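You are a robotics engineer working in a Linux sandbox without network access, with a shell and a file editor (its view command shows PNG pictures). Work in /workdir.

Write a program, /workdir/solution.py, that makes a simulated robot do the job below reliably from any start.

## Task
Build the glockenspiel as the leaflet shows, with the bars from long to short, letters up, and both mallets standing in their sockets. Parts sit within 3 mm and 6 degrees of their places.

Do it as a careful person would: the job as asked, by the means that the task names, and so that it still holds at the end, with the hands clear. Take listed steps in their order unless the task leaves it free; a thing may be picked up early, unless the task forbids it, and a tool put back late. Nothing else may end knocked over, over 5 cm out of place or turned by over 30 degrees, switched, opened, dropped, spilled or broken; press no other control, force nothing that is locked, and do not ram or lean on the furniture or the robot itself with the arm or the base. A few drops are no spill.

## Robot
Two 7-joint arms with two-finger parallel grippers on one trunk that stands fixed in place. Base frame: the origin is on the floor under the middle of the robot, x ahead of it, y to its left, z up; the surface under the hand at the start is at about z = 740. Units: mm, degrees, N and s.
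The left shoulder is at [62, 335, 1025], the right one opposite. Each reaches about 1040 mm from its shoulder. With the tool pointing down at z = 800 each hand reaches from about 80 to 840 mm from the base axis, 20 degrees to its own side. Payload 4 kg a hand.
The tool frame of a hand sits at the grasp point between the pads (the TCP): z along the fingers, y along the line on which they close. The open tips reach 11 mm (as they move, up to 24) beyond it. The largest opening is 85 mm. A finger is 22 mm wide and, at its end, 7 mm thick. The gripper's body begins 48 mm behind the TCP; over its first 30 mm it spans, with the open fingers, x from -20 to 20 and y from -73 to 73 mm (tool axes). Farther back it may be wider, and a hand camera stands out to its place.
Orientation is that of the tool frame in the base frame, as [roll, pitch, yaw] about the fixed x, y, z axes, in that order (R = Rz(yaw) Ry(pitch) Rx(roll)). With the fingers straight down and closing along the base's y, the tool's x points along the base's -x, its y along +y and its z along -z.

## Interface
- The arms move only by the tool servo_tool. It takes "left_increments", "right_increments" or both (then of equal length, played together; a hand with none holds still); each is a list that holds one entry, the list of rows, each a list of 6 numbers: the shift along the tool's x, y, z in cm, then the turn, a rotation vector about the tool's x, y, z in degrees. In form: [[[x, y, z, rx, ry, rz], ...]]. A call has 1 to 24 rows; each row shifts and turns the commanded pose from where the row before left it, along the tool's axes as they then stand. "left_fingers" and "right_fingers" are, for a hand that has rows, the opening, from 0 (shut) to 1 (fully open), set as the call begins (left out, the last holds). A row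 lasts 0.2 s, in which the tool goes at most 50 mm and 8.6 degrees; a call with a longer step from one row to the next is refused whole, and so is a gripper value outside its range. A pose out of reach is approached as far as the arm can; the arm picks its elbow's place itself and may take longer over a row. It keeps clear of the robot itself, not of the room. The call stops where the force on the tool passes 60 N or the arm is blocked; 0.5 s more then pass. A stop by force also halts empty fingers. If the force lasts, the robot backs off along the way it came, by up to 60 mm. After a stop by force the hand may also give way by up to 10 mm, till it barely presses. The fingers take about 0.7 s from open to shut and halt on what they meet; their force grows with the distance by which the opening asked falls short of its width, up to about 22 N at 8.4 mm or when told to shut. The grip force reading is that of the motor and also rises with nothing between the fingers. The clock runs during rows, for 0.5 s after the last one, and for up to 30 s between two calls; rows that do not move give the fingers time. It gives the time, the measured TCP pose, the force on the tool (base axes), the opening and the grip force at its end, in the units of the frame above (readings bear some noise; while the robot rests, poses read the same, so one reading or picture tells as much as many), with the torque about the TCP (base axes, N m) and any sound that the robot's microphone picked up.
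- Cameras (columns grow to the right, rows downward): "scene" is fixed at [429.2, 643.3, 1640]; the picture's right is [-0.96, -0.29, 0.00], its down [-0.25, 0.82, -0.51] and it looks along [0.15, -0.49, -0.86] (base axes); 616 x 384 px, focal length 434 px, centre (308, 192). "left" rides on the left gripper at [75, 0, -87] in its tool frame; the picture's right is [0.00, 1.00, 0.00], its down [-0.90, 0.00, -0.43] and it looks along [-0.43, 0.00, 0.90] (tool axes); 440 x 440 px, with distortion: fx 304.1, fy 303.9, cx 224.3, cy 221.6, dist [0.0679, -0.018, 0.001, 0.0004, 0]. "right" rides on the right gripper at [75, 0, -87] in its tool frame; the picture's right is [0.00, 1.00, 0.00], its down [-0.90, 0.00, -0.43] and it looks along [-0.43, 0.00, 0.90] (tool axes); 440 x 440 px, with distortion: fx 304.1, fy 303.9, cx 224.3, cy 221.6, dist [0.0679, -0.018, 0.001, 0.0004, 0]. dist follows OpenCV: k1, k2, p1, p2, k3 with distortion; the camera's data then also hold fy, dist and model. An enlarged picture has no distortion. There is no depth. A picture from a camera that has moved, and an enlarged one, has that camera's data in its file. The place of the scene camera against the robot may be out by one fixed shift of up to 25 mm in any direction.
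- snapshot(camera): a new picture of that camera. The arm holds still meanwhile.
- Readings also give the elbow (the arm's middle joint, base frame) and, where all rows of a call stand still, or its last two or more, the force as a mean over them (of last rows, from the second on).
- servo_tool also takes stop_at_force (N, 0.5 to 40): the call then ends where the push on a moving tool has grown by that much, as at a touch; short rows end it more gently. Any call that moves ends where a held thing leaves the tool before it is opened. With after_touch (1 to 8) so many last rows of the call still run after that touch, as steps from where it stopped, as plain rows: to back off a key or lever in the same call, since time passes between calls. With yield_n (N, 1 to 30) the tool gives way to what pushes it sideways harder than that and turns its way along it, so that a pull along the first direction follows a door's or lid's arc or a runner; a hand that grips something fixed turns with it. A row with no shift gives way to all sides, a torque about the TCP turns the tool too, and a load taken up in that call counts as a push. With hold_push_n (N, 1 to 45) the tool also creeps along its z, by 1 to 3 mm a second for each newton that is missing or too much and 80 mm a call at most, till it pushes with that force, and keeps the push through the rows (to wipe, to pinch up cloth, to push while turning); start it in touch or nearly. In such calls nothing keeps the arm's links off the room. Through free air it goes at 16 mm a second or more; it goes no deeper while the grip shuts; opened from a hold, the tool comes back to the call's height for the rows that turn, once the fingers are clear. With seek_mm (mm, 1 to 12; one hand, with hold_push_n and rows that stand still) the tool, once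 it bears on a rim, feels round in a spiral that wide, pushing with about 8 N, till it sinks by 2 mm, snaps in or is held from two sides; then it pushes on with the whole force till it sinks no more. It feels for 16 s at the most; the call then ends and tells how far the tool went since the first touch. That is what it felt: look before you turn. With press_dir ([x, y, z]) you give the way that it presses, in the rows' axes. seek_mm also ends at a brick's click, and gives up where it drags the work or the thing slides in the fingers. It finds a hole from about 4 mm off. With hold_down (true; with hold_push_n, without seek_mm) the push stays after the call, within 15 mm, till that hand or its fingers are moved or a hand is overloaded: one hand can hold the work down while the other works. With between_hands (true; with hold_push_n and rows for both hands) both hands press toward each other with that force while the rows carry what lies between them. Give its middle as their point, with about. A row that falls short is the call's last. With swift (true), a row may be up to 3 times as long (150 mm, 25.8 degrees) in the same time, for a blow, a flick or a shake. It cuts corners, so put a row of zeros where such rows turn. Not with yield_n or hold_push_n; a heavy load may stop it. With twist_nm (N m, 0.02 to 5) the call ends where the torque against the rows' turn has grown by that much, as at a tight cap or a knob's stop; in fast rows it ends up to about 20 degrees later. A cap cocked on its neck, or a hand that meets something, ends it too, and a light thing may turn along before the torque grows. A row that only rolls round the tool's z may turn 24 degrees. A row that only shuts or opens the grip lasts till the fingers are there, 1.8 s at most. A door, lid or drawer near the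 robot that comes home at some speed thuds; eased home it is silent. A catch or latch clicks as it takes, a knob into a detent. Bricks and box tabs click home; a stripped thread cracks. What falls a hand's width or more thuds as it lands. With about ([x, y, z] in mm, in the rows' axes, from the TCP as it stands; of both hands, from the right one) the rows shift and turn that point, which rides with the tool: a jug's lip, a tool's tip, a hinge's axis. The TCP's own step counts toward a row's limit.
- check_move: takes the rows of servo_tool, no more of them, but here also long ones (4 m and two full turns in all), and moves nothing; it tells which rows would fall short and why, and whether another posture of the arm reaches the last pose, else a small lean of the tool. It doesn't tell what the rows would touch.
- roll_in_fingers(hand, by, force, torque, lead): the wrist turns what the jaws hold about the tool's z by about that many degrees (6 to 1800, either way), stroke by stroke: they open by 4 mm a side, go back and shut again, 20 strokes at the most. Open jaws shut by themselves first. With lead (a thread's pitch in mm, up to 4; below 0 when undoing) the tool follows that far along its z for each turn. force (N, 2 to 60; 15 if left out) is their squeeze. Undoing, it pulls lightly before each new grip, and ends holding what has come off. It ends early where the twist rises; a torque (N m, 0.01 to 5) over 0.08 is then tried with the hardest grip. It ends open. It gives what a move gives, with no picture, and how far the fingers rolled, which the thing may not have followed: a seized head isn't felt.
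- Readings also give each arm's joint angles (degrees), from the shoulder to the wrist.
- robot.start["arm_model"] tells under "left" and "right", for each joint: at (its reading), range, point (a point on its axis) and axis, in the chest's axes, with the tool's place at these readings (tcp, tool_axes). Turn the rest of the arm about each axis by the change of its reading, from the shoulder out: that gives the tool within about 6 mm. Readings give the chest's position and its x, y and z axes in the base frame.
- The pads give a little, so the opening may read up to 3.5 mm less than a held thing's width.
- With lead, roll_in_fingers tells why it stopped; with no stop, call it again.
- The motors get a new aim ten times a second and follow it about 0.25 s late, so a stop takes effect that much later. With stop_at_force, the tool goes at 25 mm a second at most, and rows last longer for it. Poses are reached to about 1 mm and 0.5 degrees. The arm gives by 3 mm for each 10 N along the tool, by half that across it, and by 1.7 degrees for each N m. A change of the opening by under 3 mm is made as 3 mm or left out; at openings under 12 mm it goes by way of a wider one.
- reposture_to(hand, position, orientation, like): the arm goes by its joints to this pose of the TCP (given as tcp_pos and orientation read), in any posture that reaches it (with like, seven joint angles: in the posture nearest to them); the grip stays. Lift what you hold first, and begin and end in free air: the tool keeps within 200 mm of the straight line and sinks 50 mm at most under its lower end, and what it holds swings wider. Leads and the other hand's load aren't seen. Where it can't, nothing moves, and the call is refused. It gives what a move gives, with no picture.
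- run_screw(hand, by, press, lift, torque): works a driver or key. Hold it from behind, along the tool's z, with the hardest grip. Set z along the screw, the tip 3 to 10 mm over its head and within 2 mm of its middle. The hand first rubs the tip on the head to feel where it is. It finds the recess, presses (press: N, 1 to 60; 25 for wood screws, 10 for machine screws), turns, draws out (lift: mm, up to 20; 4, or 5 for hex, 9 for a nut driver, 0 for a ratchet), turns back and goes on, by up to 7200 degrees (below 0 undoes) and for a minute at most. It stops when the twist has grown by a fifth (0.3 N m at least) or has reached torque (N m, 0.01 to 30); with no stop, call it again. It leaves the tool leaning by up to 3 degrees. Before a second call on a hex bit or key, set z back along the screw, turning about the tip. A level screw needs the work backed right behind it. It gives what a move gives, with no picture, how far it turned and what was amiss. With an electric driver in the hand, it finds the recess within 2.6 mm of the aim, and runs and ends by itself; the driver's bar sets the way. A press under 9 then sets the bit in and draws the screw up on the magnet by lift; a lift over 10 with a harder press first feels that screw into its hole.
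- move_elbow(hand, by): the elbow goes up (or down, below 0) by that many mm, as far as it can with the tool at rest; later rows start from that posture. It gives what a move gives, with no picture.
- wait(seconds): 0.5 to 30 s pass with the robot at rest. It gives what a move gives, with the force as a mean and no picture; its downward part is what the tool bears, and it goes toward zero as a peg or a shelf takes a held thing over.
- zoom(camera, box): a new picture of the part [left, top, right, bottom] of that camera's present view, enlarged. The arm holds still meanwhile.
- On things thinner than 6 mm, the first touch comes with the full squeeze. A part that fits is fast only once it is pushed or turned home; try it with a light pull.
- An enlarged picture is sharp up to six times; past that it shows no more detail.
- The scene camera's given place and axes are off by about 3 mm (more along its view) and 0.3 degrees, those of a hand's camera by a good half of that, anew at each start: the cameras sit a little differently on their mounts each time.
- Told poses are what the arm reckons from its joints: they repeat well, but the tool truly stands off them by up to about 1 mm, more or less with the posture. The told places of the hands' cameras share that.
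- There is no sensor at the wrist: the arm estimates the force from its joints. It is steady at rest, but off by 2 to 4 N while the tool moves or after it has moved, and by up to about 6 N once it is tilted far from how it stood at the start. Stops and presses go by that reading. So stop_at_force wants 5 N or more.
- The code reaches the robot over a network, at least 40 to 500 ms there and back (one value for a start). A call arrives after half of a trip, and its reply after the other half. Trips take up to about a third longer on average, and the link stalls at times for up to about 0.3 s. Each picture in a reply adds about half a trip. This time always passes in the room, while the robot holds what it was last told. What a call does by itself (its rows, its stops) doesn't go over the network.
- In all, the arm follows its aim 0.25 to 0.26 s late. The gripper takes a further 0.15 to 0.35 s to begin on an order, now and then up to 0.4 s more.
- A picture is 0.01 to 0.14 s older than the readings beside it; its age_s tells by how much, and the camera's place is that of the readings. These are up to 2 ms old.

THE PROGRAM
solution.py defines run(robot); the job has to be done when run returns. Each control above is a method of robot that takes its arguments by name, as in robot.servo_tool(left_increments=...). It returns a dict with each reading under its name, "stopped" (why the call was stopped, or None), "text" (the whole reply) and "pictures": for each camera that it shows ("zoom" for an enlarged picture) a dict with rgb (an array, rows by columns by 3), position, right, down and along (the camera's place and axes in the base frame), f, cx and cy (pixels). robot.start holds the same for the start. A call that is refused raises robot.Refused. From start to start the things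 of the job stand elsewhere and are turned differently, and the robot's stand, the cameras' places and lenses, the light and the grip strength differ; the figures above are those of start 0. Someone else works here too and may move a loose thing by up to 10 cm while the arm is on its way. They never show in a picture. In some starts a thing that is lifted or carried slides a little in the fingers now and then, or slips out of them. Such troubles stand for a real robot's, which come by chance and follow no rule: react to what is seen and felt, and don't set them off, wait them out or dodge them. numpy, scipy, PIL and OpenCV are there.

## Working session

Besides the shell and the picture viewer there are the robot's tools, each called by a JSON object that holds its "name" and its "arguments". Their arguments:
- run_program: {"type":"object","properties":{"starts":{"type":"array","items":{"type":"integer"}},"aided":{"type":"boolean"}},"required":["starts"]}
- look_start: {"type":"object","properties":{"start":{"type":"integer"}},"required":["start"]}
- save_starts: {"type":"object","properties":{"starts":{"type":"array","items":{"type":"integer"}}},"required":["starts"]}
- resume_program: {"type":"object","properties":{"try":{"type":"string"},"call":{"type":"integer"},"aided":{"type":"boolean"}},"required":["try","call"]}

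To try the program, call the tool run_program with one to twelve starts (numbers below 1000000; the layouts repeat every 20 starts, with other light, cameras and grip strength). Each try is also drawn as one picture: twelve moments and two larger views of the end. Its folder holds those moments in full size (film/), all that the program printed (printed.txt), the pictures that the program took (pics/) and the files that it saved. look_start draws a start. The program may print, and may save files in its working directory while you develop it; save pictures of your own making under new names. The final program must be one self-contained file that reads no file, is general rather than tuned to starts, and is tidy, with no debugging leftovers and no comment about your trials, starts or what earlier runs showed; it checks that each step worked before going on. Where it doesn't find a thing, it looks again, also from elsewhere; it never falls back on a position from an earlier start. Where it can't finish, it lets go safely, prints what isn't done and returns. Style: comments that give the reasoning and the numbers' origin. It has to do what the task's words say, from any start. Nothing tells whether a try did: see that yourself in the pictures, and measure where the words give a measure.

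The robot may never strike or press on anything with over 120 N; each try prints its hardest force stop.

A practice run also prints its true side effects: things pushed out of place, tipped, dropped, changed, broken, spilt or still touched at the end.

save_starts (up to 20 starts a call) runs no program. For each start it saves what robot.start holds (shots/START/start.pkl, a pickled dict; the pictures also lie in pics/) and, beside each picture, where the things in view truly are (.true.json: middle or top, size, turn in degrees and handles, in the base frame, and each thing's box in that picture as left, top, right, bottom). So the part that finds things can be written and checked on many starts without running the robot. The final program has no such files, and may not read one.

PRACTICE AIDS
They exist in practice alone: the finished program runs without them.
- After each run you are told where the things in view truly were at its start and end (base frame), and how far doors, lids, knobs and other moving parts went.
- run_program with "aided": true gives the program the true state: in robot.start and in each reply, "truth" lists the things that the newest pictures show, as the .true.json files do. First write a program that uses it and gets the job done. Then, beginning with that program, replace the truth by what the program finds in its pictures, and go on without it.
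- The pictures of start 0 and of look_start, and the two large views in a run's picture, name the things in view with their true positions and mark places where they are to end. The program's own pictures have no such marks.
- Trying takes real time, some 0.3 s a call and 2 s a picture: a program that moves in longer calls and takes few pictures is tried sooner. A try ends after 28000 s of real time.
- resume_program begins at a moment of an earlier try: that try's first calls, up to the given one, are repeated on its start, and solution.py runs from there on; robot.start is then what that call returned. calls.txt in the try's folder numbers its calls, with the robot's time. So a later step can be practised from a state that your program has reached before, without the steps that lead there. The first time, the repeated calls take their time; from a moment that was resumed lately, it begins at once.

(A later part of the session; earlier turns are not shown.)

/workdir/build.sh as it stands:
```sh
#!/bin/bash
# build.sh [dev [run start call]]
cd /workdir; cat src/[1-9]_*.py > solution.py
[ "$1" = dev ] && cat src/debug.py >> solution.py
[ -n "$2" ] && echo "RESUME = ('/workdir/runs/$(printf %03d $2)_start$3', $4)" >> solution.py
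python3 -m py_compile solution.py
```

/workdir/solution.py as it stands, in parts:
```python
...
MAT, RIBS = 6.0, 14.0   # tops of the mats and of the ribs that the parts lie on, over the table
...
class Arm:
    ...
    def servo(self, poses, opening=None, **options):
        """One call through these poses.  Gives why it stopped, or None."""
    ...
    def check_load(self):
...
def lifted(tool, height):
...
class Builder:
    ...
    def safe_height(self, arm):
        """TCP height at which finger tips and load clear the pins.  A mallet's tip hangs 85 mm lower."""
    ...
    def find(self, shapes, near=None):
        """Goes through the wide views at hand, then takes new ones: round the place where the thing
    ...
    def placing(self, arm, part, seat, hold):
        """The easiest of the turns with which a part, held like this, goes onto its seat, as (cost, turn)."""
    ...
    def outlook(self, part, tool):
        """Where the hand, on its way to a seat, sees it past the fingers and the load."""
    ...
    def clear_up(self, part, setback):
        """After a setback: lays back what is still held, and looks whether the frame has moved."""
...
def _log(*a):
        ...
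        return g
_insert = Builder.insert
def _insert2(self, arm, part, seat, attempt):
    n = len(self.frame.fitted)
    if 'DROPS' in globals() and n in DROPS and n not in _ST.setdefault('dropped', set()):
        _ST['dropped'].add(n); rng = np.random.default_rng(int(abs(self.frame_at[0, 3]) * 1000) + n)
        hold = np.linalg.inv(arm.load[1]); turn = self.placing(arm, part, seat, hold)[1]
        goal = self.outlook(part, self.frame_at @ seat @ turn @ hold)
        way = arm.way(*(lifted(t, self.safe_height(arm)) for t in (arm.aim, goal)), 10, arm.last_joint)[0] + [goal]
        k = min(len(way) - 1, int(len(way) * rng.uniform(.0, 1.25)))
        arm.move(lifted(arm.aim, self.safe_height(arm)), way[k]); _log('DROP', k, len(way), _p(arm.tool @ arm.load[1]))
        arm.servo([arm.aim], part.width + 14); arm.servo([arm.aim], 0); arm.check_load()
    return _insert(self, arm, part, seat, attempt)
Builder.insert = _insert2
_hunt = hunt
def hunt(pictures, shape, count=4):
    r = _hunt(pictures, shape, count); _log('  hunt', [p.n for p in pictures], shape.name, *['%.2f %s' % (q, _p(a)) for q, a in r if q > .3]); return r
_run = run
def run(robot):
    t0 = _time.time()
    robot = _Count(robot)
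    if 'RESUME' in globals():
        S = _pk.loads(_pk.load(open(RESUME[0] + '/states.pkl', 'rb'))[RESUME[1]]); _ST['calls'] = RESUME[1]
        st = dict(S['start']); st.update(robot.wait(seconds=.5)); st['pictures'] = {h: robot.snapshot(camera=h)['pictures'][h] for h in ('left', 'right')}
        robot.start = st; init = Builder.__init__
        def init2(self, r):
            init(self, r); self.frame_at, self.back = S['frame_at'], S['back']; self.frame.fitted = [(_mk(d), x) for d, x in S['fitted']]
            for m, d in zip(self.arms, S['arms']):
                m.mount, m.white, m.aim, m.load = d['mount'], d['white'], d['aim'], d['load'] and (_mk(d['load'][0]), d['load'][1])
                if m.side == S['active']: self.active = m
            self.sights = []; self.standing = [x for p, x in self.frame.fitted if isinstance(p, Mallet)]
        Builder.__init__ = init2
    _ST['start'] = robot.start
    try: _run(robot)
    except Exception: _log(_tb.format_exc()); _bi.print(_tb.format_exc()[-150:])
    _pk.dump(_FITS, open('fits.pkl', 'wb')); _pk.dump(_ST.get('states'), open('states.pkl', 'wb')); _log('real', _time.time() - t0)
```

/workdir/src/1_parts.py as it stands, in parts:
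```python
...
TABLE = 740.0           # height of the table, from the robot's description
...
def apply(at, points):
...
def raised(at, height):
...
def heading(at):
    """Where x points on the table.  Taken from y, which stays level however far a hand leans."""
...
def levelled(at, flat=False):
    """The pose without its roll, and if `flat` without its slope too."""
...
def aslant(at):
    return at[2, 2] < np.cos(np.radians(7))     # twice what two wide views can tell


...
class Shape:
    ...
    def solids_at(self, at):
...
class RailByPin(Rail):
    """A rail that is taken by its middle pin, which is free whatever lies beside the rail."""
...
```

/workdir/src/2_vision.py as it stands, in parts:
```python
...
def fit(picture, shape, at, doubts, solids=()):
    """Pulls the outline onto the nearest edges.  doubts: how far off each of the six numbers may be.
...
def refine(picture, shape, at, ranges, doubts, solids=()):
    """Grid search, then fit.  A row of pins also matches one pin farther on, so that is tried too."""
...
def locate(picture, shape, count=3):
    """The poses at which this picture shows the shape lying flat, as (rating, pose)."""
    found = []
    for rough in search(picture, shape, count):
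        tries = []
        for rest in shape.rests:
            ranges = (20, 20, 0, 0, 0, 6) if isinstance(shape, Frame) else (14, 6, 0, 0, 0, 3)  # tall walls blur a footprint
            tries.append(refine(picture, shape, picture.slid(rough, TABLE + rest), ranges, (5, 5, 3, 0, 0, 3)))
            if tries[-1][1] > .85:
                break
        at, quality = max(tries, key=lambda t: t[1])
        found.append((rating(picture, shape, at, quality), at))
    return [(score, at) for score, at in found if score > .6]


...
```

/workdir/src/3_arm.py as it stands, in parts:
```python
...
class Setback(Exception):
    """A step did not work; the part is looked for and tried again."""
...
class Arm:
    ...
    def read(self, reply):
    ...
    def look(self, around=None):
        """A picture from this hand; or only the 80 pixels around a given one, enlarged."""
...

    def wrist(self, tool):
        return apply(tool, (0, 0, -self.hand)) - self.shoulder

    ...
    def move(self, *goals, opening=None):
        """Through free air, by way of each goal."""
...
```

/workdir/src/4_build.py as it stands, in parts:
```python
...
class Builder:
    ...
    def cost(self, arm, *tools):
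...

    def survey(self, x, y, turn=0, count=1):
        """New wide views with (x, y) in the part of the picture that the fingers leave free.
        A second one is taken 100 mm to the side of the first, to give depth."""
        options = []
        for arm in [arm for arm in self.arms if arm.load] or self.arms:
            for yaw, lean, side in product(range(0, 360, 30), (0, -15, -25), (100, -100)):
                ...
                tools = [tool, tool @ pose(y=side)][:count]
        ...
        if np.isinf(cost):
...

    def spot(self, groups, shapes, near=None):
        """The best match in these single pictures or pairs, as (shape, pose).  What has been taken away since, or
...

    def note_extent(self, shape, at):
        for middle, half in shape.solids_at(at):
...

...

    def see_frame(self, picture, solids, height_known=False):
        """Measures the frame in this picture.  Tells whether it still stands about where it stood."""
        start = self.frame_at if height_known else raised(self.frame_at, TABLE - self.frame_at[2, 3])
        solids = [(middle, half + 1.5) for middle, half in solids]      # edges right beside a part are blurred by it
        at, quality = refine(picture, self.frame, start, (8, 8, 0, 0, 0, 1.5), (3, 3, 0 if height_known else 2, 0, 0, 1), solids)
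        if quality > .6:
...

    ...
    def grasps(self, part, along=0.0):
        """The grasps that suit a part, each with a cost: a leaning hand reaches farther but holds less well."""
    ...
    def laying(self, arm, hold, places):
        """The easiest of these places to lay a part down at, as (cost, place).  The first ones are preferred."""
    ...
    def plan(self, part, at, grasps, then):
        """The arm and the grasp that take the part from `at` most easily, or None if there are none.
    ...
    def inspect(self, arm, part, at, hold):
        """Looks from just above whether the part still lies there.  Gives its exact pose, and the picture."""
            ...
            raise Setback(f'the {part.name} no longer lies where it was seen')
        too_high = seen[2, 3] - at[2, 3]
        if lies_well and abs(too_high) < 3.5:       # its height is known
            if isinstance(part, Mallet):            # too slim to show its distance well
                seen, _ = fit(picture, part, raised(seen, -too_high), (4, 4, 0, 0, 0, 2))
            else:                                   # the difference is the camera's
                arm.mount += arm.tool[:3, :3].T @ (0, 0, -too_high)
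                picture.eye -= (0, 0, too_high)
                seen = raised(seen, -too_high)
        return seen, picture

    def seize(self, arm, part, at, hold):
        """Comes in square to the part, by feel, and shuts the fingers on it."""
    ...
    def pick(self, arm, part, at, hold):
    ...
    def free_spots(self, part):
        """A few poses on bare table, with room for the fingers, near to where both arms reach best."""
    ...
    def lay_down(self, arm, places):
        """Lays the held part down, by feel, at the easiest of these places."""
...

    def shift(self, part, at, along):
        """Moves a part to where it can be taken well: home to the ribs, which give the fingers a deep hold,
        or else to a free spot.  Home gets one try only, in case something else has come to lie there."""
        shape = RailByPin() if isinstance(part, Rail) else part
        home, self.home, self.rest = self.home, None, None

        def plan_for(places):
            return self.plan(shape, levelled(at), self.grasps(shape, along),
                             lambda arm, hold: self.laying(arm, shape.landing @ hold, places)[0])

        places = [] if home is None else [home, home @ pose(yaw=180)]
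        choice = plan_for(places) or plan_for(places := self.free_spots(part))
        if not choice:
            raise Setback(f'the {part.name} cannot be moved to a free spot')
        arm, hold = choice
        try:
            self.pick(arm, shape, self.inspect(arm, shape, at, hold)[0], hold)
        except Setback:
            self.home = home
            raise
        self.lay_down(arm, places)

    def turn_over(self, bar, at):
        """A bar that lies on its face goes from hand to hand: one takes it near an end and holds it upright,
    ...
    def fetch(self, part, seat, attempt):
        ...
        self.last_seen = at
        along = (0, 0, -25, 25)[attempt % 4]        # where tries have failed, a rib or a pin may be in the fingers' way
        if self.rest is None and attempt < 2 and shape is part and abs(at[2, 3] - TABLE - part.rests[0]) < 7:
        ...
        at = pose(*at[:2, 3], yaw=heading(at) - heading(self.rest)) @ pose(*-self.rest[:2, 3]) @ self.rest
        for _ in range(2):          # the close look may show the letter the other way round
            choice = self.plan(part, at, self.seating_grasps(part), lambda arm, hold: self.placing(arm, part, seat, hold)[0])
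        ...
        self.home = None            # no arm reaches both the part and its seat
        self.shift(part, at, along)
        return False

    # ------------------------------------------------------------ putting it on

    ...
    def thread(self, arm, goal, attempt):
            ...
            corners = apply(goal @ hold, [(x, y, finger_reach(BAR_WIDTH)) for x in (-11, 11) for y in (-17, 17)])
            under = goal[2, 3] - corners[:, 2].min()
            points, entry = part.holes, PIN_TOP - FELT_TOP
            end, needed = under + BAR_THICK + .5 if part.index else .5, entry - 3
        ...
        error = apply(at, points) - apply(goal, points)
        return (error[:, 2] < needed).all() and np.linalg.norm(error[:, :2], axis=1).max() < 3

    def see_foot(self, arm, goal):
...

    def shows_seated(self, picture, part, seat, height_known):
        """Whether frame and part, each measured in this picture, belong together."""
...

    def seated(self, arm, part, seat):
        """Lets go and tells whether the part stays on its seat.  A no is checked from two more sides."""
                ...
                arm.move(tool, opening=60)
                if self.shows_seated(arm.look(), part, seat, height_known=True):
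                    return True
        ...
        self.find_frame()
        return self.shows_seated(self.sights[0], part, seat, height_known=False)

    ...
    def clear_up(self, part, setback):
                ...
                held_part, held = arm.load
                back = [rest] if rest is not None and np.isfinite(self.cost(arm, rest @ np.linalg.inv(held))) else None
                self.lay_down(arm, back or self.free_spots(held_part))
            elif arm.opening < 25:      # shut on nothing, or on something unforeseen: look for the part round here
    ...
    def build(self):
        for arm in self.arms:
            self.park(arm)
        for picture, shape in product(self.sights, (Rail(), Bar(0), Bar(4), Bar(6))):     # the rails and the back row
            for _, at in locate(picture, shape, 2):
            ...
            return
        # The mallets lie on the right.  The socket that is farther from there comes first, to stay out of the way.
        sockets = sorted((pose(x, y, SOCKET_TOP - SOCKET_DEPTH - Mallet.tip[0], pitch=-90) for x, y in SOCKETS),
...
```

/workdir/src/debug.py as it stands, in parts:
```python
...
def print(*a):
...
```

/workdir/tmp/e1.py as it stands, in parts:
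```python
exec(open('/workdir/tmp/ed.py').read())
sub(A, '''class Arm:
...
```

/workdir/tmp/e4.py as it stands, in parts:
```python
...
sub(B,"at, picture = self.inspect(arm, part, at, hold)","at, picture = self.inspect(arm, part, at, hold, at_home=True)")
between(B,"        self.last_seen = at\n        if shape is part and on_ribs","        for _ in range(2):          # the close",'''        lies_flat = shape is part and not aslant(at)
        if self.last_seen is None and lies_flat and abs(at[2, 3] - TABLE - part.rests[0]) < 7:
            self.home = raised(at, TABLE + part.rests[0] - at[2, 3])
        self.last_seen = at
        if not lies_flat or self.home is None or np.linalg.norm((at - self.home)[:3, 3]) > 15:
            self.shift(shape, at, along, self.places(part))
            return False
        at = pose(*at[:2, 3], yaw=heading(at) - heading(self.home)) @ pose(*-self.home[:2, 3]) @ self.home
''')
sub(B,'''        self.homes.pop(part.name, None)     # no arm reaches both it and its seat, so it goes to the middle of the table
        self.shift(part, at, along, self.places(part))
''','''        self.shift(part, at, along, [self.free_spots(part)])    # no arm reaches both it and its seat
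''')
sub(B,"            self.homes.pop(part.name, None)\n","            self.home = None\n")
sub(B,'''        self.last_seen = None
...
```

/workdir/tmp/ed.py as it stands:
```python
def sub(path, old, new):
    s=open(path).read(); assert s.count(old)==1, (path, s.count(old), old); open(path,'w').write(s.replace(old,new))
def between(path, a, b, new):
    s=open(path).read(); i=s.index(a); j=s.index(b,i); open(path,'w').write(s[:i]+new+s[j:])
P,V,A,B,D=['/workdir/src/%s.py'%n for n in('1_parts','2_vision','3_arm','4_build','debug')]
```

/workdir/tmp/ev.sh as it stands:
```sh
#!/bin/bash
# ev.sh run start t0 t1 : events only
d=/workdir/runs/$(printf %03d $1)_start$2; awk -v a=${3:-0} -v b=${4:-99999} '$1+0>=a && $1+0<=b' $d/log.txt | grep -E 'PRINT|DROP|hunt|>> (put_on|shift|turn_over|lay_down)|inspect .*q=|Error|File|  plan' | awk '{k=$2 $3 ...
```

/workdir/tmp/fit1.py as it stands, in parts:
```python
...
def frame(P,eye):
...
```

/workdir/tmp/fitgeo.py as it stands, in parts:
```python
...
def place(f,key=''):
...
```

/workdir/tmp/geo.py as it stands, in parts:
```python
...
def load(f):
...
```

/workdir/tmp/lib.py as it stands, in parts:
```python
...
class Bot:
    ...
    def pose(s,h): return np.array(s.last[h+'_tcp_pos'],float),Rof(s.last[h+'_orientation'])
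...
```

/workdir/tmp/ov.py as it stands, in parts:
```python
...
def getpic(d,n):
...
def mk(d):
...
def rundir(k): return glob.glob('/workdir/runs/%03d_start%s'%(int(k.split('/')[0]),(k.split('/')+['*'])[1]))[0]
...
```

```bash
cd /workdir && cat > tmp/lf.py <<'EOF'
# lf.py run/start who name n... : list recorded fits
import sys
exec(open('/workdir/tmp/ov.py').read().split("if __name__")[0])
d=rundir(sys.argv[1]);F=pickle.load(open(d+'/fits.pkl','rb'))
def _p(T): return '[%.1f %.1f %.1f|%.1f %.1f %.1f]' % (*T[:3, 3], *Rotation.from_matrix(T[:3, :3]).as_euler('xyz', degrees=True))
for f in F:
    if f[1]==sys.argv[2] and f[2][0]==sys.argv[3] and (len(sys.argv)<5 or str(f[0]) in sys.argv[4:]): print(f[0],f[2][1],'q=%.2f'%f[5],_p(f[3]),'->',_p(f[4]))
EOF
python3 tmp/lf.py 19/7 locate Frame 73 82 83 84 | head -24; echo; python3 tmp/lf.py 19/13 locate Mallet 0 | head -24; python3 tmp/ov.py 19/7 1.4 2 73 82
```

```text
73 None q=0.89 [492.9 -64.6 740.0|0.0 0.0 -36.0] -> [491.7 -63.4 735.1|0.0 0.0 -35.7]
73 None q=0.08 [349.9 -60.1 740.0|0.0 0.0 -150.0] -> [349.8 -59.5 736.7|-0.0 -0.0 -150.1]
73 None q=0.05 [278.0 -61.4 740.0|0.0 0.0 -84.0] -> [279.9 -59.5 743.8|-0.0 -0.0 -84.0]
82 None q=0.29 [479.0 -75.9 740.0|0.0 0.0 -42.0] -> [477.2 -75.9 735.2|0.0 -0.0 -42.6]
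82 None q=0.07 [350.8 -88.1 740.0|0.0 0.0 -139.2] -> [351.7 -88.6 740.9|0.0 0.0 -139.9]
82 None q=0.16 [348.1 32.1 740.0|0.0 0.0 144.0] -> [351.6 33.6 746.8|0.0 0.0 142.7]
83 None q=0.20 [476.3 -73.5 740.0|0.0 0.0 -41.0] -> [477.1 -72.3 734.4|-0.0 0.0 -38.9]
83 None q=0.03 [285.8 -148.2 740.0|0.0 0.0 81.0] -> [286.4 -147.9 741.9|-0.0 -0.0 83.8]
83 None q=0.09 [342.3 -80.6 740.0|0.0 0.0 -132.9] -> [343.3 -80.9 738.8|0.0 0.0 -132.7]
84 None q=0.30 [477.7 -74.7 740.0|0.0 0.0 -41.0] -> [477.5 -75.3 735.9|0.0 -0.0 -42.2]
84 None q=0.10 [354.2 40.0 740.0|0.0 0.0 138.0] -> [351.3 39.7 737.7|-0.0 0.0 139.9]
84 None q=0.06 [256.8 -19.1 740.0|0.0 0.0 -94.5] -> [259.8 -19.3 744.9|-0.0 -0.0 -93.1]

0 None q=0.20 [365.2 147.2 757.0|0.0 0.0 102.0] -> [366.2 148.2 755.5|-0.0 -0.0 102.8]
0 None q=0.16 [366.5 146.7 746.9|0.0 0.0 103.0] -> [366.3 147.5 745.1|-0.0 -0.0 104.0]
0 None q=0.20 [364.7 145.9 752.9|0.0 0.0 103.0] -> [366.2 147.8 751.8|-0.0 -0.0 103.2]
0 None q=0.22 [345.6 271.3 757.0|0.0 0.0 -90.0] -> [343.8 271.7 755.6|-0.0 -0.0 -90.1]
0 None q=0.36 [344.0 273.6 746.9|0.0 0.0 -90.0] -> [341.1 272.0 747.2|0.0 0.0 -87.0]
0 None q=0.24 [344.9 273.3 752.9|0.0 0.0 -90.0] -> [345.1 272.6 752.6|0.0 -0.0 -91.1]
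0 None q=0.18 [379.6 149.0 757.0|0.0 0.0 113.0] -> [379.5 149.2 758.5|0.0 0.0 113.9]
0 None q=0.17 [374.6 148.1 746.9|0.0 0.0 111.0] -> [373.7 149.5 747.6|-0.0 0.0 110.4]
0 None q=0.19 [375.1 149.7 752.9|0.0 0.0 112.0] -> [373.8 150.3 750.2|0.0 -0.0 110.3]
0 None q=0.08 [331.8 -37.7 757.0|0.0 0.0 -119.0] -> [328.7 -39.6 756.7|-0.0 -0.0 -117.8]
0 None q=0.07 [330.7 -35.3 746.9|0.0 0.0 -119.0] -> [328.1 -36.8 746.7|-0.0 -0.0 -117.8]
0 None q=0.07 [331.3 -36.7 752.9|0.0 0.0 -119.0] -> [328.2 -39.0 752.5|-0.0 -0.0 -117.8]
0 None q=0.32 [344.5 -268.9 757.0|0.0 0.0 -113.5] -> [342.2 -268.7 755.3|-0.0 0.0 -115.2]
0 None q=0.29 [343.8 -273.1 746.9|0.0 0.0 -115.0] -> [343.4 -270.3 750.9|-0.0 -0.0 -114.2]
0 None q=0.32 [344.2 -270.6 752.9|0.0 0.0 -113.5] -> [343.4 -269.7 752.6|0.0 -0.0 -114.1]
0 None q=0.23 [331.0 -261.5 757.0|0.0 0.0 -97.0] -> [332.3 -260.8 758.1|-0.0 -0.0 -97.2]
0 None q=0.19 [332.3 -269.9 746.9|0.0 0.0 -101.0] -> [333.8 -268.4 746.7|0.0 0.0 -100.8]
0 None q=0.21 [331.8 -265.3 752.9|0.0 0.0 -98.0] -> [331.9 -264.4 753.0|-0.0 -0.0 -98.4]
```

View /workdir/tmp/a.png

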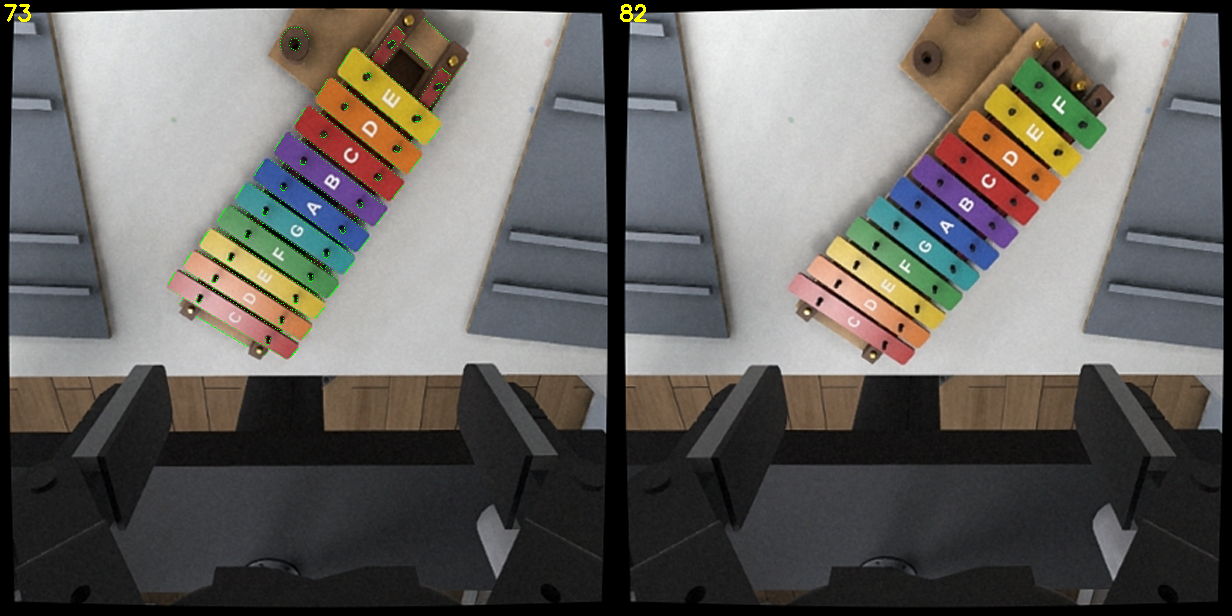

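```bash
cd /workdir && python3 tmp/lf.py 19/13 locate Mallet | awk '{split($3,a,"="); if (a[2]>.5) print}' | head; cat tmp/t1.py; cat tmp/dv.py | head -40
```

```text
10 None q=1.00 [395.0 -470.0 757.0|0.0 0.0 0.0] -> [395.4 -471.5 755.9|0.0 0.0 0.0]
10 None q=0.60 [395.0 -427.0 757.0|0.0 0.0 0.0] -> [396.1 -425.0 760.0|0.0 0.0 0.1]
10 None q=0.63 [393.0 -430.4 746.9|0.0 0.0 0.0] -> [393.0 -429.5 746.7|-0.0 -0.0 0.1]
10 None q=0.60 [393.3 -426.4 752.9|0.0 0.0 0.0] -> [394.4 -427.5 752.6|0.0 0.0 0.1]
10 None q=1.00 [395.0 -470.0 757.0|0.0 0.0 0.0] -> [395.4 -471.5 755.9|0.0 0.0 0.0]
10 None q=0.60 [395.0 -427.0 757.0|0.0 0.0 0.0] -> [396.1 -425.0 760.0|0.0 0.0 0.1]
10 None q=0.63 [393.0 -430.4 746.9|0.0 0.0 0.0] -> [393.0 -429.5 746.7|-0.0 -0.0 0.1]
10 None q=0.60 [393.3 -426.4 752.9|0.0 0.0 0.0] -> [394.4 -427.5 752.6|0.0 0.0 0.1]
exec(open('/workdir/tmp/dv.py').read())
for i in map(int,sys.argv[1:]):
    T=json.load(open(f'shots/{i}/pics/000_scene.true.json'))['things'];t0=time.time();out=[]
    for h in('left','right'):
        pic=startpic(i,h)
        for sh in ([Bar(k) for k in range(11) if k!=2] if h=='left' else [Frame(),Rail(),FallenRail(),Mallet(),Bar(2)]):
            res=locate(pic,sh)
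            tt=[t for t in T if (t['size'][1]==sh.length if isinstance(sh,Bar) else sh.name.split()[-1] in t['name'])]
            c={Bar:(0,0,2),Rail:(0,0,14.5),Frame:(0,22.6,23),Mallet:(-12.8,0,0),FallenRail:(0,8.5,7)}[type(sh)]
            s=type(sh).__name__[:2]+str(getattr(sh,'index',''))+':'
            for q,at in res:
                e=min((apply(at,c)-t['centre'] for t in tt),key=np.linalg.norm)
                s+=' %.2f/%.0f'%(q,np.linalg.norm(e))
                if isinstance(sh,Bar): s+='+-0'[[1,-1,0].index(letter_side(pic,sh,at)*np.sign(at[0,0]))]
            out.append(s)
    print(i,'%.0fs'%(time.time()-t0),' | '.join(out),flush=True)
import pickle,json,time,sys,glob
exec(open('/workdir/src/1_parts.py').read()+open('/workdir/src/2_vision.py').read())
def toolpose(s,h):
    r,p,y=s[h+'_orientation']; return pose(*s[h+'_tcp_pos'],yaw=y,pitch=p,roll=r)
def startpic(i,h):
    s=pickle.load(open(f'/workdir/shots/{i}/start.pkl','rb'));p=s['pictures'][h]
    return Picture(p,white_point(p['rgb']),gripper_solids(toolpose(s,h),s[h+'_width']))
def overlay(pic,items,scale=2,solids=()):
    im=cv2.resize(np.uint8(np.clip(pic.rgb[:,:,::-1]*255,0,255)),None,fx=scale,fy=scale,interpolation=cv2.INTER_CUBIC)
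    for sh,at in items:
        for u in pic.edges(sh,at,solids)[1]: cv2.circle(im,tuple(int(x) for x in np.round((u+.5)*scale-.5)),0 if scale<2 else 1,(0,255,0),-1)
    return im
```

```bash
cd /workdir && F='s/ q \[.*ey -\?[0-9]*//; s/ moved.*//'; for r in 015_start19 019_start11 019_start13; do echo == $r; grep -m1 -B14 "<< thread False" runs/$r/log.txt | grep -e see_frame -e 'follow . [0-9][0-9]' -e 'follow . [2-9] ' -e see_load\ pin -e held -e thread | sed "$F" | cut -c1-190; done; echo; echo good ones; for r in 019_start10 019_start15 019_start16 019_start17; do grep -B14 -m2 "<< thread True" runs/$r/log.txt | grep -e 'follow . 1[0-9] ' -e 'fit.*see_load pin' | sed "$F" | cut -c1-160; done
```

```text
== 015_start19
   38    held [0.4 0.0 26.2|180.0 -0.8 179.9] mount [0.01 -1.74 2.69]
   38   fit 3 see_frame frame q=0.87 [585.4 -58.1 740.2|0.0 -0.0 151.0]
   38 >> thread right  
   50 servo 17 follow r 24 [570.9 -83.8 812.7|-179.9 -0.4 -32.6] lag [-0.14 -0.09 -1.42 0.13 0.25 -0.02] w 14.0 F [0.8, 0.5, 1.2]  
   55 servo 18 follow r 18 [571.4 -83.7 812.3|-179.7 0.4 -32.3] lag [-0.33 0.43 -3.61 0.33 0.50 0.03] w 14.0 F [0.9, -0.5, 3.4]  
   57 servo 19 follow r 13 [571.3 -83.9 812.3|-179.7 0.4 -32.3] lag [-0.47 0.66 -18.87 0.33 0.40 0.03] w 14.0 F [-0.7, 0.3, 0.6] stopped in row 6 (right hand): the force on the tool changed 
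   57   fit 4 see_load pin rail q=0.95 [571.7 -83.5 786.3|-0.3 0.7 147.8]
   57    held [0.3 -0.4 26.0|180.0 -1.1 179.9] mount [0.01 -1.74 2.69]
   57 << thread False
== 019_start11
  111    held [1.0 -1.0 26.5|180.0 -1.0 -180.0] mount [0.00 0.02 0.95]
  111   fit 9 see_frame frame q=0.79 [456.6 58.2 740.5|-0.0 -0.0 120.0]
  111 >> thread right  
  121 servo 42 follow r 24 [480.3 73.8 813.6|-179.9 -0.2 -56.9] lag [-0.72 -0.98 -1.81 0.14 0.29 -0.21] w 14.0 F [1.6, 2.5, 2.3]  
  125 servo 43 follow r 18 [480.8 73.6 813.4|-179.9 1.0 -56.6] lag [-0.87 -0.43 -4.18 0.14 0.14 -0.16] w 14.0 F [0.9, 0.6, 4.7]  
  127 servo 44 follow r 13 [480.8 73.4 813.1|-180.0 1.2 -56.7] lag [-0.92 -0.31 -19.14 0.04 -0.16 -0.06] w 14.0 F [1.5, 1.1, -0.9] stopped in row 6 (right hand): the force on the tool change
  127   fit 10 see_load pin rail q=0.93 [481.4 73.8 786.8|-0.0 1.0 123.3]
  127    held [0.6 -0.7 26.3|180.0 -2.2 180.0] mount [0.00 0.02 0.95]
  127 << thread False
== 019_start13
  154    held [-2.5 1.0 25.0|-179.9 0.5 0.2] mount [0.00 -1.93 -0.83]
  154   fit 14 see_frame frame q=0.78 [354.6 -49.3 741.0|0.0 0.0 -120.9]
  154 >> thread right  
  165 servo 51 follow r 24 [330.1 -31.4 812.2|179.9 1.8 62.4] lag [-0.38 1.63 -1.44 -0.04 -0.31 -0.24] w 13.9 F [3.2, -1.1, 5.2]  
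  169 servo 52 follow r 18 [329.9 -31.6 812.0|179.7 0.8 62.3] lag [-0.16 0.70 -3.80 -0.23 -0.36 0.21] w 13.9 F [2.7, -2.3, 7.3]  
  171 servo 53 follow r 13 [329.9 -31.2 811.8|179.9 0.6 62.5] lag [0.00 0.54 -18.86 -0.03 -0.06 0.01] w 13.9 F [1.9, 0.9, 0.1] stopped in row 5 (right hand): the force on the tool changed by
  171   fit 15 see_load pin rail q=0.97 [329.0 -34.4 787.7|-0.0 -0.5 62.2]
  171    held [-3.0 0.6 24.1|-179.9 1.1 0.3] mount [0.00 -1.93 -0.83]
  171 << thread False

good ones
   63 servo 19 follow r 18 [491.6 -62.6 810.5|-179.8 0.2 92.6] lag [1.24 -0.85 -1.36 0.21 -0.15 0.22] w 14.0 F [1.0, 0.0, 0.1]  
   66 servo 20 follow r 13 [491.9 -63.2 796.2|-179.8 0.6 92.8] lag [0.58 -0.58 -2.31 0.21 -0.45 0.02] w 14.0 F [-0.6, -1.0, 3.4]  
   66   fit 4 see_load pin rail q=0.99 [492.9 -63.2 770.3|0.2 -0.2 92.8]
  110 servo 41 follow r 18 [548.7 -57.4 810.0|179.7 0.3 99.0] lag [0.56 -0.28 -1.06 -0.30 0.11 0.05] w 14.0 F [2.2, 0.5, -0.5]  
  113 servo 42 follow r 13 [549.0 -57.0 796.8|-179.8 0.0 99.0] lag [0.85 0.08 -3.11 0.20 0.51 0.05] w 14.0 F [0.2, -1.5, 4.1]  
  113   fit 9 see_load pin rail q=0.99 [550.0 -56.1 770.9|0.2 -0.5 99.1]
   63 servo 19 follow r 18 [571.7 -16.3 809.1|-179.8 0.6 -3.2] lag [1.09 -0.42 -0.80 0.22 0.00 0.28] w 14.1 F [-0.4, -1.6, -0.1]  
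   66 servo 20 follow r 13 [571.8 -16.5 796.1|-179.8 0.2 -3.2] lag [1.13 -0.22 -3.06 0.22 0.50 0.28] w 14.1 F [-2.2, -2.4, 4.6]  
   66   fit 4 see_load pin rail q=0.95 [571.8 -16.2 770.2|0.2 -0.5 -3.1]
  114 servo 41 follow r 18 [572.7 42.1 807.9|179.9 0.1 3.2] lag [0.89 0.27 -0.39 -0.08 0.20 0.12] w 14.1 F [0.6, -2.0, 0.8]  
  117 servo 42 follow r 13 [572.7 42.2 795.8|179.9 0.1 3.2] lag [0.83 0.18 -3.55 -0.08 0.30 0.12] w 14.1 F [-1.8, -3.3, 5.8]  
  117   fit 9 see_load pin rail q=0.96 [571.7 41.9 770.1|-0.1 -0.2 3.3]
   68 servo 19 follow r 18 [528.0 -32.4 810.8|179.9 0.4 22.6] lag [-0.39 0.77 -1.52 -0.08 0.05 0.38] w 14.0 F [-1.8, 0.3, -0.8]  
   71 servo 20 follow r 13 [528.2 -32.1 796.4|179.9 0.3 22.6] lag [-0.05 0.57 -2.37 -0.08 0.05 0.38] w 14.0 F [-2.3, 0.7, 4.3]  
   71   fit 4 see_load pin rail q=0.93 [527.0 -32.2 770.9|0.1 0.4 -157.2]
  120 servo 41 follow r 18 [502.9 20.3 808.6|-179.9 0.7 29.1] lag [-0.14 0.05 -0.07 0.14 -0.16 0.21] w 14.0 F [-1.6, 1.4, -1.2]  
  124 servo 42 follow r 13 [502.9 20.3 796.4|180.0 0.2 29.0] lag [-0.12 0.06 -3.12 0.04 0.24 0.31] w 14.0 F [-0.8, 0.2, 4.9]  
  124   fit 9 see_load pin rail q=0.94 [502.0 20.2 770.5|-0.1 0.5 -150.8]
   64 servo 19 follow l 18 [483.4 112.2 808.7|180.0 1.3 -2.2] lag [-0.29 0.60 -0.47 -0.02 -0.04 0.09] w 14.0 F [0.6, 0.0, 1.1]  
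   67 servo 20 follow l 13 [483.1 111.9 795.5|180.0 0.8 -2.2] lag [-0.58 0.91 -2.52 -0.02 0.36 0.09] w 14.0 F [-0.8, 1.0, 5.3]  
   67   fit 4 see_load pin rail q=0.92 [483.6 111.2 769.7|0.0 0.6 177.6]
  122 servo 46 follow r 18 [486.6 53.8 809.9|179.9 0.5 4.2] lag [0.12 -0.86 -0.64 -0.10 0.04 0.12] w 14.0 F [-0.2, -0.1, -0.5]  
  125 servo 47 follow r 13 [486.3 53.9 796.9|-180.0 0.3 4.1] lag [-0.24 -0.98 -2.89 0.00 0.34 0.22] w 14.0 F [-1.3, -1.5, 4.1]  
  125   fit 11 see_load pin rail q=0.94 [486.2 53.5 770.6|-0.0 -0.6 4.2]
```

```bash
cd /workdir && cp -r src tmp/src_019
cat > tmp/e2.py <<'EOF'
exec(open('/workdir/tmp/ed.py').read())
sub(P, '''    return at[2, 2] < np.cos(np.radians(7))     # twice what two wide views can tell
''', '''    """Whether a part slopes or rolls by twice as much as two wide views can tell."""
    return (np.abs(at[2, :2]) > np.sin(np.radians((6, 15)))).any()
''')
sub(V, '''        at, quality = max(tries, key=lambda t: t[1])
''', '''        # One view hardly tells the height, so the ribs get the benefit of the doubt.
        at, quality = max(tries, key=lambda t: t[1] + .15 * (t is tries[0]))
''')
sub(B, '''    def survey(self, x, y, turn=0, count=1):''', '''    def survey(self, x, y, turn=0, count=1, arms=None):''')
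sub(B, '''for arm in [arm for arm in self.arms if arm.load] or self.arms:''', '''for arm in arms or [arm for arm in self.arms if arm.load] or self.arms:''')
sub(B, '''    def note_extent(self, shape, at):''', '''    def gauge(self, arm):
        """The frame surely stands on the table.  As far as it seems not to, the camera sits off its told place."""
        for picture in self.survey(*self.frame_at[:2, 3], arms=[arm]):
            if self.see_frame(picture, [], doubt=6):
                too_high = self.frame_at[2, 3] - TABLE
                arm.lower_camera(picture, too_high)
                self.frame_at = raised(self.frame_at, -too_high)

    def note_extent(self, shape, at):''')
sub(B, '''    def see_frame(self, picture, solids, height_known=False):
        """Measures the frame in this picture.  Tells whether it still stands about where it stood."""
        start = self.frame_at if height_known else raised(self.frame_at, TABLE - self.frame_at[2, 3])
''', '''    def see_frame(self, picture, solids, doubt=2):
        """Measures the frame in this picture.  Tells whether it still stands about where it stood.
        doubt: how far off the table it may seem to stand; with none, it keeps the height last seen."""
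        start = raised(self.frame_at, TABLE - self.frame_at[2, 3]) if doubt else self.frame_at
''')
sub(B, "(3, 3, 0 if height_known else 2, 0, 0, 1)", "(3, 3, doubt, 0, 0, 1)")
sub(A, '''    def wrist(self, tool):''', '''    def lower_camera(self, picture, error):
        """This picture, just taken, shows things too high by `error`.  Corrects it and all later ones."""
        self.mount += self.tool[:3, :3].T @ (0, 0, -error)
        picture.eye -= (0, 0, error)

    def wrist(self, tool):''')
between(B, '''        too_high = seen[2, 3] - at[2, 3]
''', '''    def seize(''', '''        too_high = seen[2, 3] - at[2, 3]
        if lies_well and isinstance(part, Mallet):      # too slim to show its distance well
            seen, _ = fit(picture, part, raised(seen, -too_high), (4, 4, 0, 0, 0, 2))
        elif lies_well and abs(too_high) < 3.5:         # half a rib's height; less is the camera's error
            arm.lower_camera(picture, too_high)
            seen = raised(seen, -too_high)
        return seen, picture

''')
between(B, '''    def shift(self, part, at, along):''', '''    def turn_over(''', '''    def shift(self, part, at, along):
        """Moves a part to where it can be taken well: home to the ribs, which give the fingers a deep hold,
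        or else to a free spot.  Tells whether an arm could reach both.  Home gets one try only, in case
        something else has come to lie there."""
        shape = RailByPin() if isinstance(part, Rail) else part

        def plan_for(places):
            return self.plan(shape, levelled(at), self.grasps(shape, along),
                             lambda arm, hold: self.laying(arm, shape.landing @ hold, places)[0])

        places = [] if self.home is None else [self.home, self.home @ pose(yaw=180)]
        choice = plan_for(places) or plan_for(places := self.free_spots(part))
        if choice:
            arm, hold = choice
            self.pick(arm, shape, self.inspect(arm, shape, at, hold)[0], hold)
            self.lay_down(arm, places)
            self.home = None
        return bool(choice)

''')
between(B, '''        along = (0, 0, -25, 25)[attempt % 4]''', '''        for _ in range(2):          # the close look''', '''        flat = shape is part and not aslant(at)
        on_ribs = flat and abs(at[2, 3] - TABLE - part.rests[0]) < 5
        if on_ribs and attempt == 0:
            self.rest = self.home = raised(levelled(at, flat=True), TABLE + part.rests[0] - at[2, 3])
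        along = (0, 0, -25, 25)[attempt % 4]        # where tries have failed, a rib or a pin may be in the fingers' way
        if flat and self.rest is not None and np.linalg.norm((at - self.rest)[:3, 3]) < 15:
            at = pose(*at[:2, 3], yaw=heading(at) - heading(self.rest)) @ pose(*-self.rest[:2, 3]) @ self.rest
        else:
            self.rest = None
            if not (on_ribs and attempt % 2) and self.shift(shape, at, along):
                return False
            if not flat:
                raise Setback(f'the {part.name} cannot be moved to a free spot')
''')
sub(B, '''        self.shift(part, at, along)
        return False

    # ------------------------------------------------------------ putting it on''', '''        if not self.shift(part, at, along):
            raise Setback(f'the {part.name} is out of reach')
        return False

    # ------------------------------------------------------------ putting it on''')
sub(B, '''            under = goal[2, 3] - corners[:, 2].min()
''', '''            under = TABLE + part.seat[2, 3] - corners[:, 2].min()
''')
sub(B, '''        return (error[:, 2] < needed).all() and np.linalg.norm(error[:, :2], axis=1).max() < 3
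''', '''        down = (error[:, 2] < needed).all() and np.linalg.norm(error[:, :2], axis=1).max() < 3
        if not down and not isinstance(part, Mallet):       # pulled up aslant, it would wedge and lift the frame
            arm.move(raised(goal, entry + 2) @ np.linalg.inv(arm.load[1]))
        return down
''')
between(B, '''    def shows_seated(''', '''    def seated(''', '''    def shows_seated(self, picture, part, seat, doubt):
        """Whether frame and part, each measured in this picture, belong together."""
        if not self.see_frame(picture, part.solids_at(self.frame_at @ seat), doubt):
            return False
        wanted, solids = self.frame_at @ seat, self.frame.solids_at(self.frame_at)
        if isinstance(part, Mallet):    # it leans by 2 degrees, as far as the socket's play lets it
            at, quality = refine(picture, part, wanted, (0, 4, 4, 0, 2, 2), (2, 2, 2, 0, 1, 1), solids)
            points, room = [part.tip, part.head], (6, 11)
        else:
            at, quality = fit(picture, part, wanted, (2, 2, 2, 2, 2, 1), solids)
            points, room = part.holes, 4.5      # a part that has missed its pins lies 15 mm high or 5 mm aside
        return quality > .6 and (np.linalg.norm(apply(at, points) - apply(wanted, points), axis=1) < room).all()

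''')
sub(B, "self.shows_seated(arm.look(), part, seat, height_known=True)", "self.shows_seated(arm.look(), part, seat, doubt=0)")
sub(B, "part, seat, height_known=False)", "part, seat, doubt=2)")
sub(B, '''                back = [rest] if rest is not None and np.isfinite(self.cost(arm, rest @ np.linalg.inv(held))) else None
                self.lay_down(arm, back or self.free_spots(held_part))''', '''                back = [at for at in (rest, self.home) if at is not None and np.isfinite(self.cost(arm, at @ np.linalg.inv(held)))]
                self.lay_down(arm, back or self.free_spots(held_part))''')
sub(B, '''        # The mallets lie on the right.''', '''        for arm in self.arms:
            self.gauge(arm)
        # The mallets lie on the right.''')
EOF
python3 tmp/e2.py && ./build.sh dev && cat > tmp/t7.py <<'EOF'
# frame quality in post-thread pictures; gauge on wide views
import sys,re
exec(open('/workdir/tmp/ov.py').read().split("if __name__")[0])
for k in sys.argv[1:]:
    d=rundir(k);F=pickle.load(open(d+'/fits.pkl','rb'));L=open(d+'/log.txt').read().split('\n');out=[]
    for i,l in enumerate(L):
        if '<< thread True' in l and 'see_load' in L[i-2]:
            n=int(L[i-2].split()[2]);ld=[f for f in F if f[0]==n and f[1]=='see_load'][-1];fr=[f for f in F if f[0]==n-1 and f[1]=='see_frame']
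            if not fr: continue
            fr=fr[-1];p=getpic(d,n);sol=[(m,h+1.5) for m,h in mk(ld[2]).solids_at(ld[4])]
            a,q=refine(p,mk(fr[2]),fr[4],(3,3,0,0,0,0),(3,3,0,0,0,1),sol);a2,q2=refine(p,mk(fr[2]),fr[4]@pose(24.5,3),(3,3,0,0,0,0),(3,3,0,0,0,1),sol)
            out.append('%.2f/%.2f'%(q,q2))
    print(k,' '.join(out))
EOF
python3 tmp/t7.py 19/10 19/11 19/13 19/15 19/16 19/17 19/7
```

```text
19/10 0.67/0.00 0.92/0.64 0.62/0.63 0.67/0.39 0.73/0.34 0.60/0.44 0.68/0.56 0.72/0.58 0.75/0.60 0.60/0.51 0.79/0.48 0.57/0.36 0.65/0.38
19/11 0.78/0.00 0.95/0.30 0.65/0.37 0.66/0.42 0.67/0.33 0.69/0.44 0.68/0.48 0.73/0.57 0.73/0.59 0.78/0.60 0.71/0.43 0.59/0.39 0.69/0.25
19/13 0.00/0.00 0.99/0.44 0.65/0.48 0.64/0.41 0.63/0.47 0.61/0.53 0.70/0.56 0.54/0.48 0.66/0.58 0.71/0.58 0.63/0.42 0.69/0.28 0.71/0.29
19/15 0.00/0.00 0.92/0.29 0.72/0.41 0.65/0.45 0.61/0.47 0.62/0.39 0.58/0.53 0.68/0.57 0.69/0.58 0.75/0.58 0.79/0.52 0.68/0.35 0.69/0.28
19/16 0.00/0.00 0.96/0.62 0.66/0.56 0.64/0.56 0.63/0.39 0.67/0.48 0.62/0.52 0.58/0.58 0.66/0.52 0.75/0.56 0.82/0.41 0.66/0.30 0.77/0.25
19/17 0.83/0.00 0.89/0.25 0.65/0.31 0.66/0.41 0.66/0.38 0.73/0.47 0.65/0.18 0.74/0.59 0.74/0.60 0.72/0.57 0.70/0.23 0.58/0.41 0.56/0.29
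19/7 0.00/0.00 0.79/0.44 0.65/0.15 0.70/0.44 0.68/0.29 0.70/0.31 0.67/0.46 0.70/0.37 0.73/0.33 0.77/0.56 0.73/0.40 0.69/0.28 0.84/0.29
```

```bash
cd /workdir && python3 - <<'EOF'
import json
print(json.dumps(json.load(open('/workdir/shots/0/pics/000_left.true.json')))[:700])
EOF
cat > tmp/e3.py <<'EOF'
exec(open('/workdir/tmp/ed.py').read())
between(D, "_insert = Builder.insert\n", "_hunt = hunt", '''_insert = Builder.insert
def _truth(part):
    T = _ST['truth'] or []; T = T['things'] if isinstance(T, dict) else T
    for t in T:
        if (t['size'][1] == part.length and 'bar' in t['name'] if isinstance(part, Bar) else part.name.split()[-1] in t['name'] and 'board' not in t['name']):
            _log('  TRUTH', t['name'], t['centre'], t['size'], {k: v for k, v in t.items() if k not in ('name', 'centre', 'size', 'box')})
def _insert2(self, arm, part, seat, attempt):
    n = _ST['step']
    if 'DROPS' in globals() and n in DROPS and n not in _ST.setdefault('dropped', set()):
        _ST['dropped'].add(n); rng = np.random.default_rng(int(abs(self.frame_at[0, 3]) * 1000) + n)
        hold = np.linalg.inv(arm.load[1]); turn = self.placing(arm, part, seat, hold)[1]
        goal = self.outlook(part, self.frame_at @ seat @ turn @ hold)
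        way = arm.way(*(lifted(t, self.safe_height(arm)) for t in (arm.aim, goal)), 10, arm.last_joint)[0]
        far = rng.uniform(*globals().get('SPAN', (0, 220)))
        k = int(np.argmin([abs(np.linalg.norm((w - way[0])[:3, 3]) - far) for w in way]))
        arm.move(lifted(arm.aim, self.safe_height(arm)), way[k]); _log('DROP', k, len(way), _p(arm.tool @ arm.load[1]))
        arm.servo([arm.aim], part.width + 14); arm.servo([arm.aim], 0); arm.check_load()
    return _insert(self, arm, part, seat, attempt)
Builder.insert = _insert2
_put_on = Builder.put_on
def _put_on2(self, part, seat):
    global letter_side
    n = _ST['step'] = _ST.get('step', len(self.frame.fitted) - 1) + 1
    if n in globals().get('FLIPS', ()):
        _, at = self.find([part]); self.rest = home = raised(levelled(at, flat=True), TABLE + RIBS - at[2, 3]); keep = letter_side; letter_side = lambda *a: 1
        try:
            _log('DROP flip'); self.turn_over(part, home); self.lay_down(self.active, [home, home @ pose(yaw=180)])
        except Setback as s: self.clear_up(part, s)
        letter_side = keep
    ok = _put_on(self, part, seat)
    if not ok and 'DROPS' in globals() and n > 1: _log('PRINT FAILED', part.name); return not self.active.load
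    return ok
Builder.put_on = _put_on2
_find = Builder.find
def _find2(self, shapes, near=None):
    try: return _find(self, shapes, near)
    finally:
        if near is not None and shapes[0] is not self.frame: _truth(shapes[0])
Builder.find = _find2
''')
EOF
python3 tmp/e3.py; sed -i "s/PRINT|DROP|hunt|/PRINT|DROP|TRUTH|hunt|/" tmp/ev.sh; ./build.sh dev && echo "DROPS = set(range(15)) - {4, 9}; FLIPS = {4, 9}" >> solution.py
```

```text
{"time_s": 0.0, "things": [{"name": "glockenspiel frame", "centre": [611.0, 57.0, 763.0], "size": [306.0, 143.0, 47.0], "yaw": -40.0, "tilt": 0, "foot_top_z": [740.0, 787.0], "box": [-1, 123, 52, 306]}, {"name": "pin rail", "centre": [600.0, -219.0, 768.0], "size": [306.0, 14.0, 29.0], "yaw": -7.0, "tilt": 0, "foot_top_z": [754.0, 783.0]}, {"name": "pin rail", "centre": [594.0, -269.0, 768.0], "size": [306.0, 14.0, 29.0], "yaw": -7.0, "tilt": 0, "foot_top_z": [754.0, 783.0]}, {"name": "long red chime bar", "centre": [686.0, 371.0, 756.0], "size": [20.0, 130.0, 4.0], "yaw": -92.0, "tilt": 0, "foot_top_z": [754.0, 758.0], "box": [197, 236, 211, 307]}, {"name": "long orange chime bar", "centre"
```

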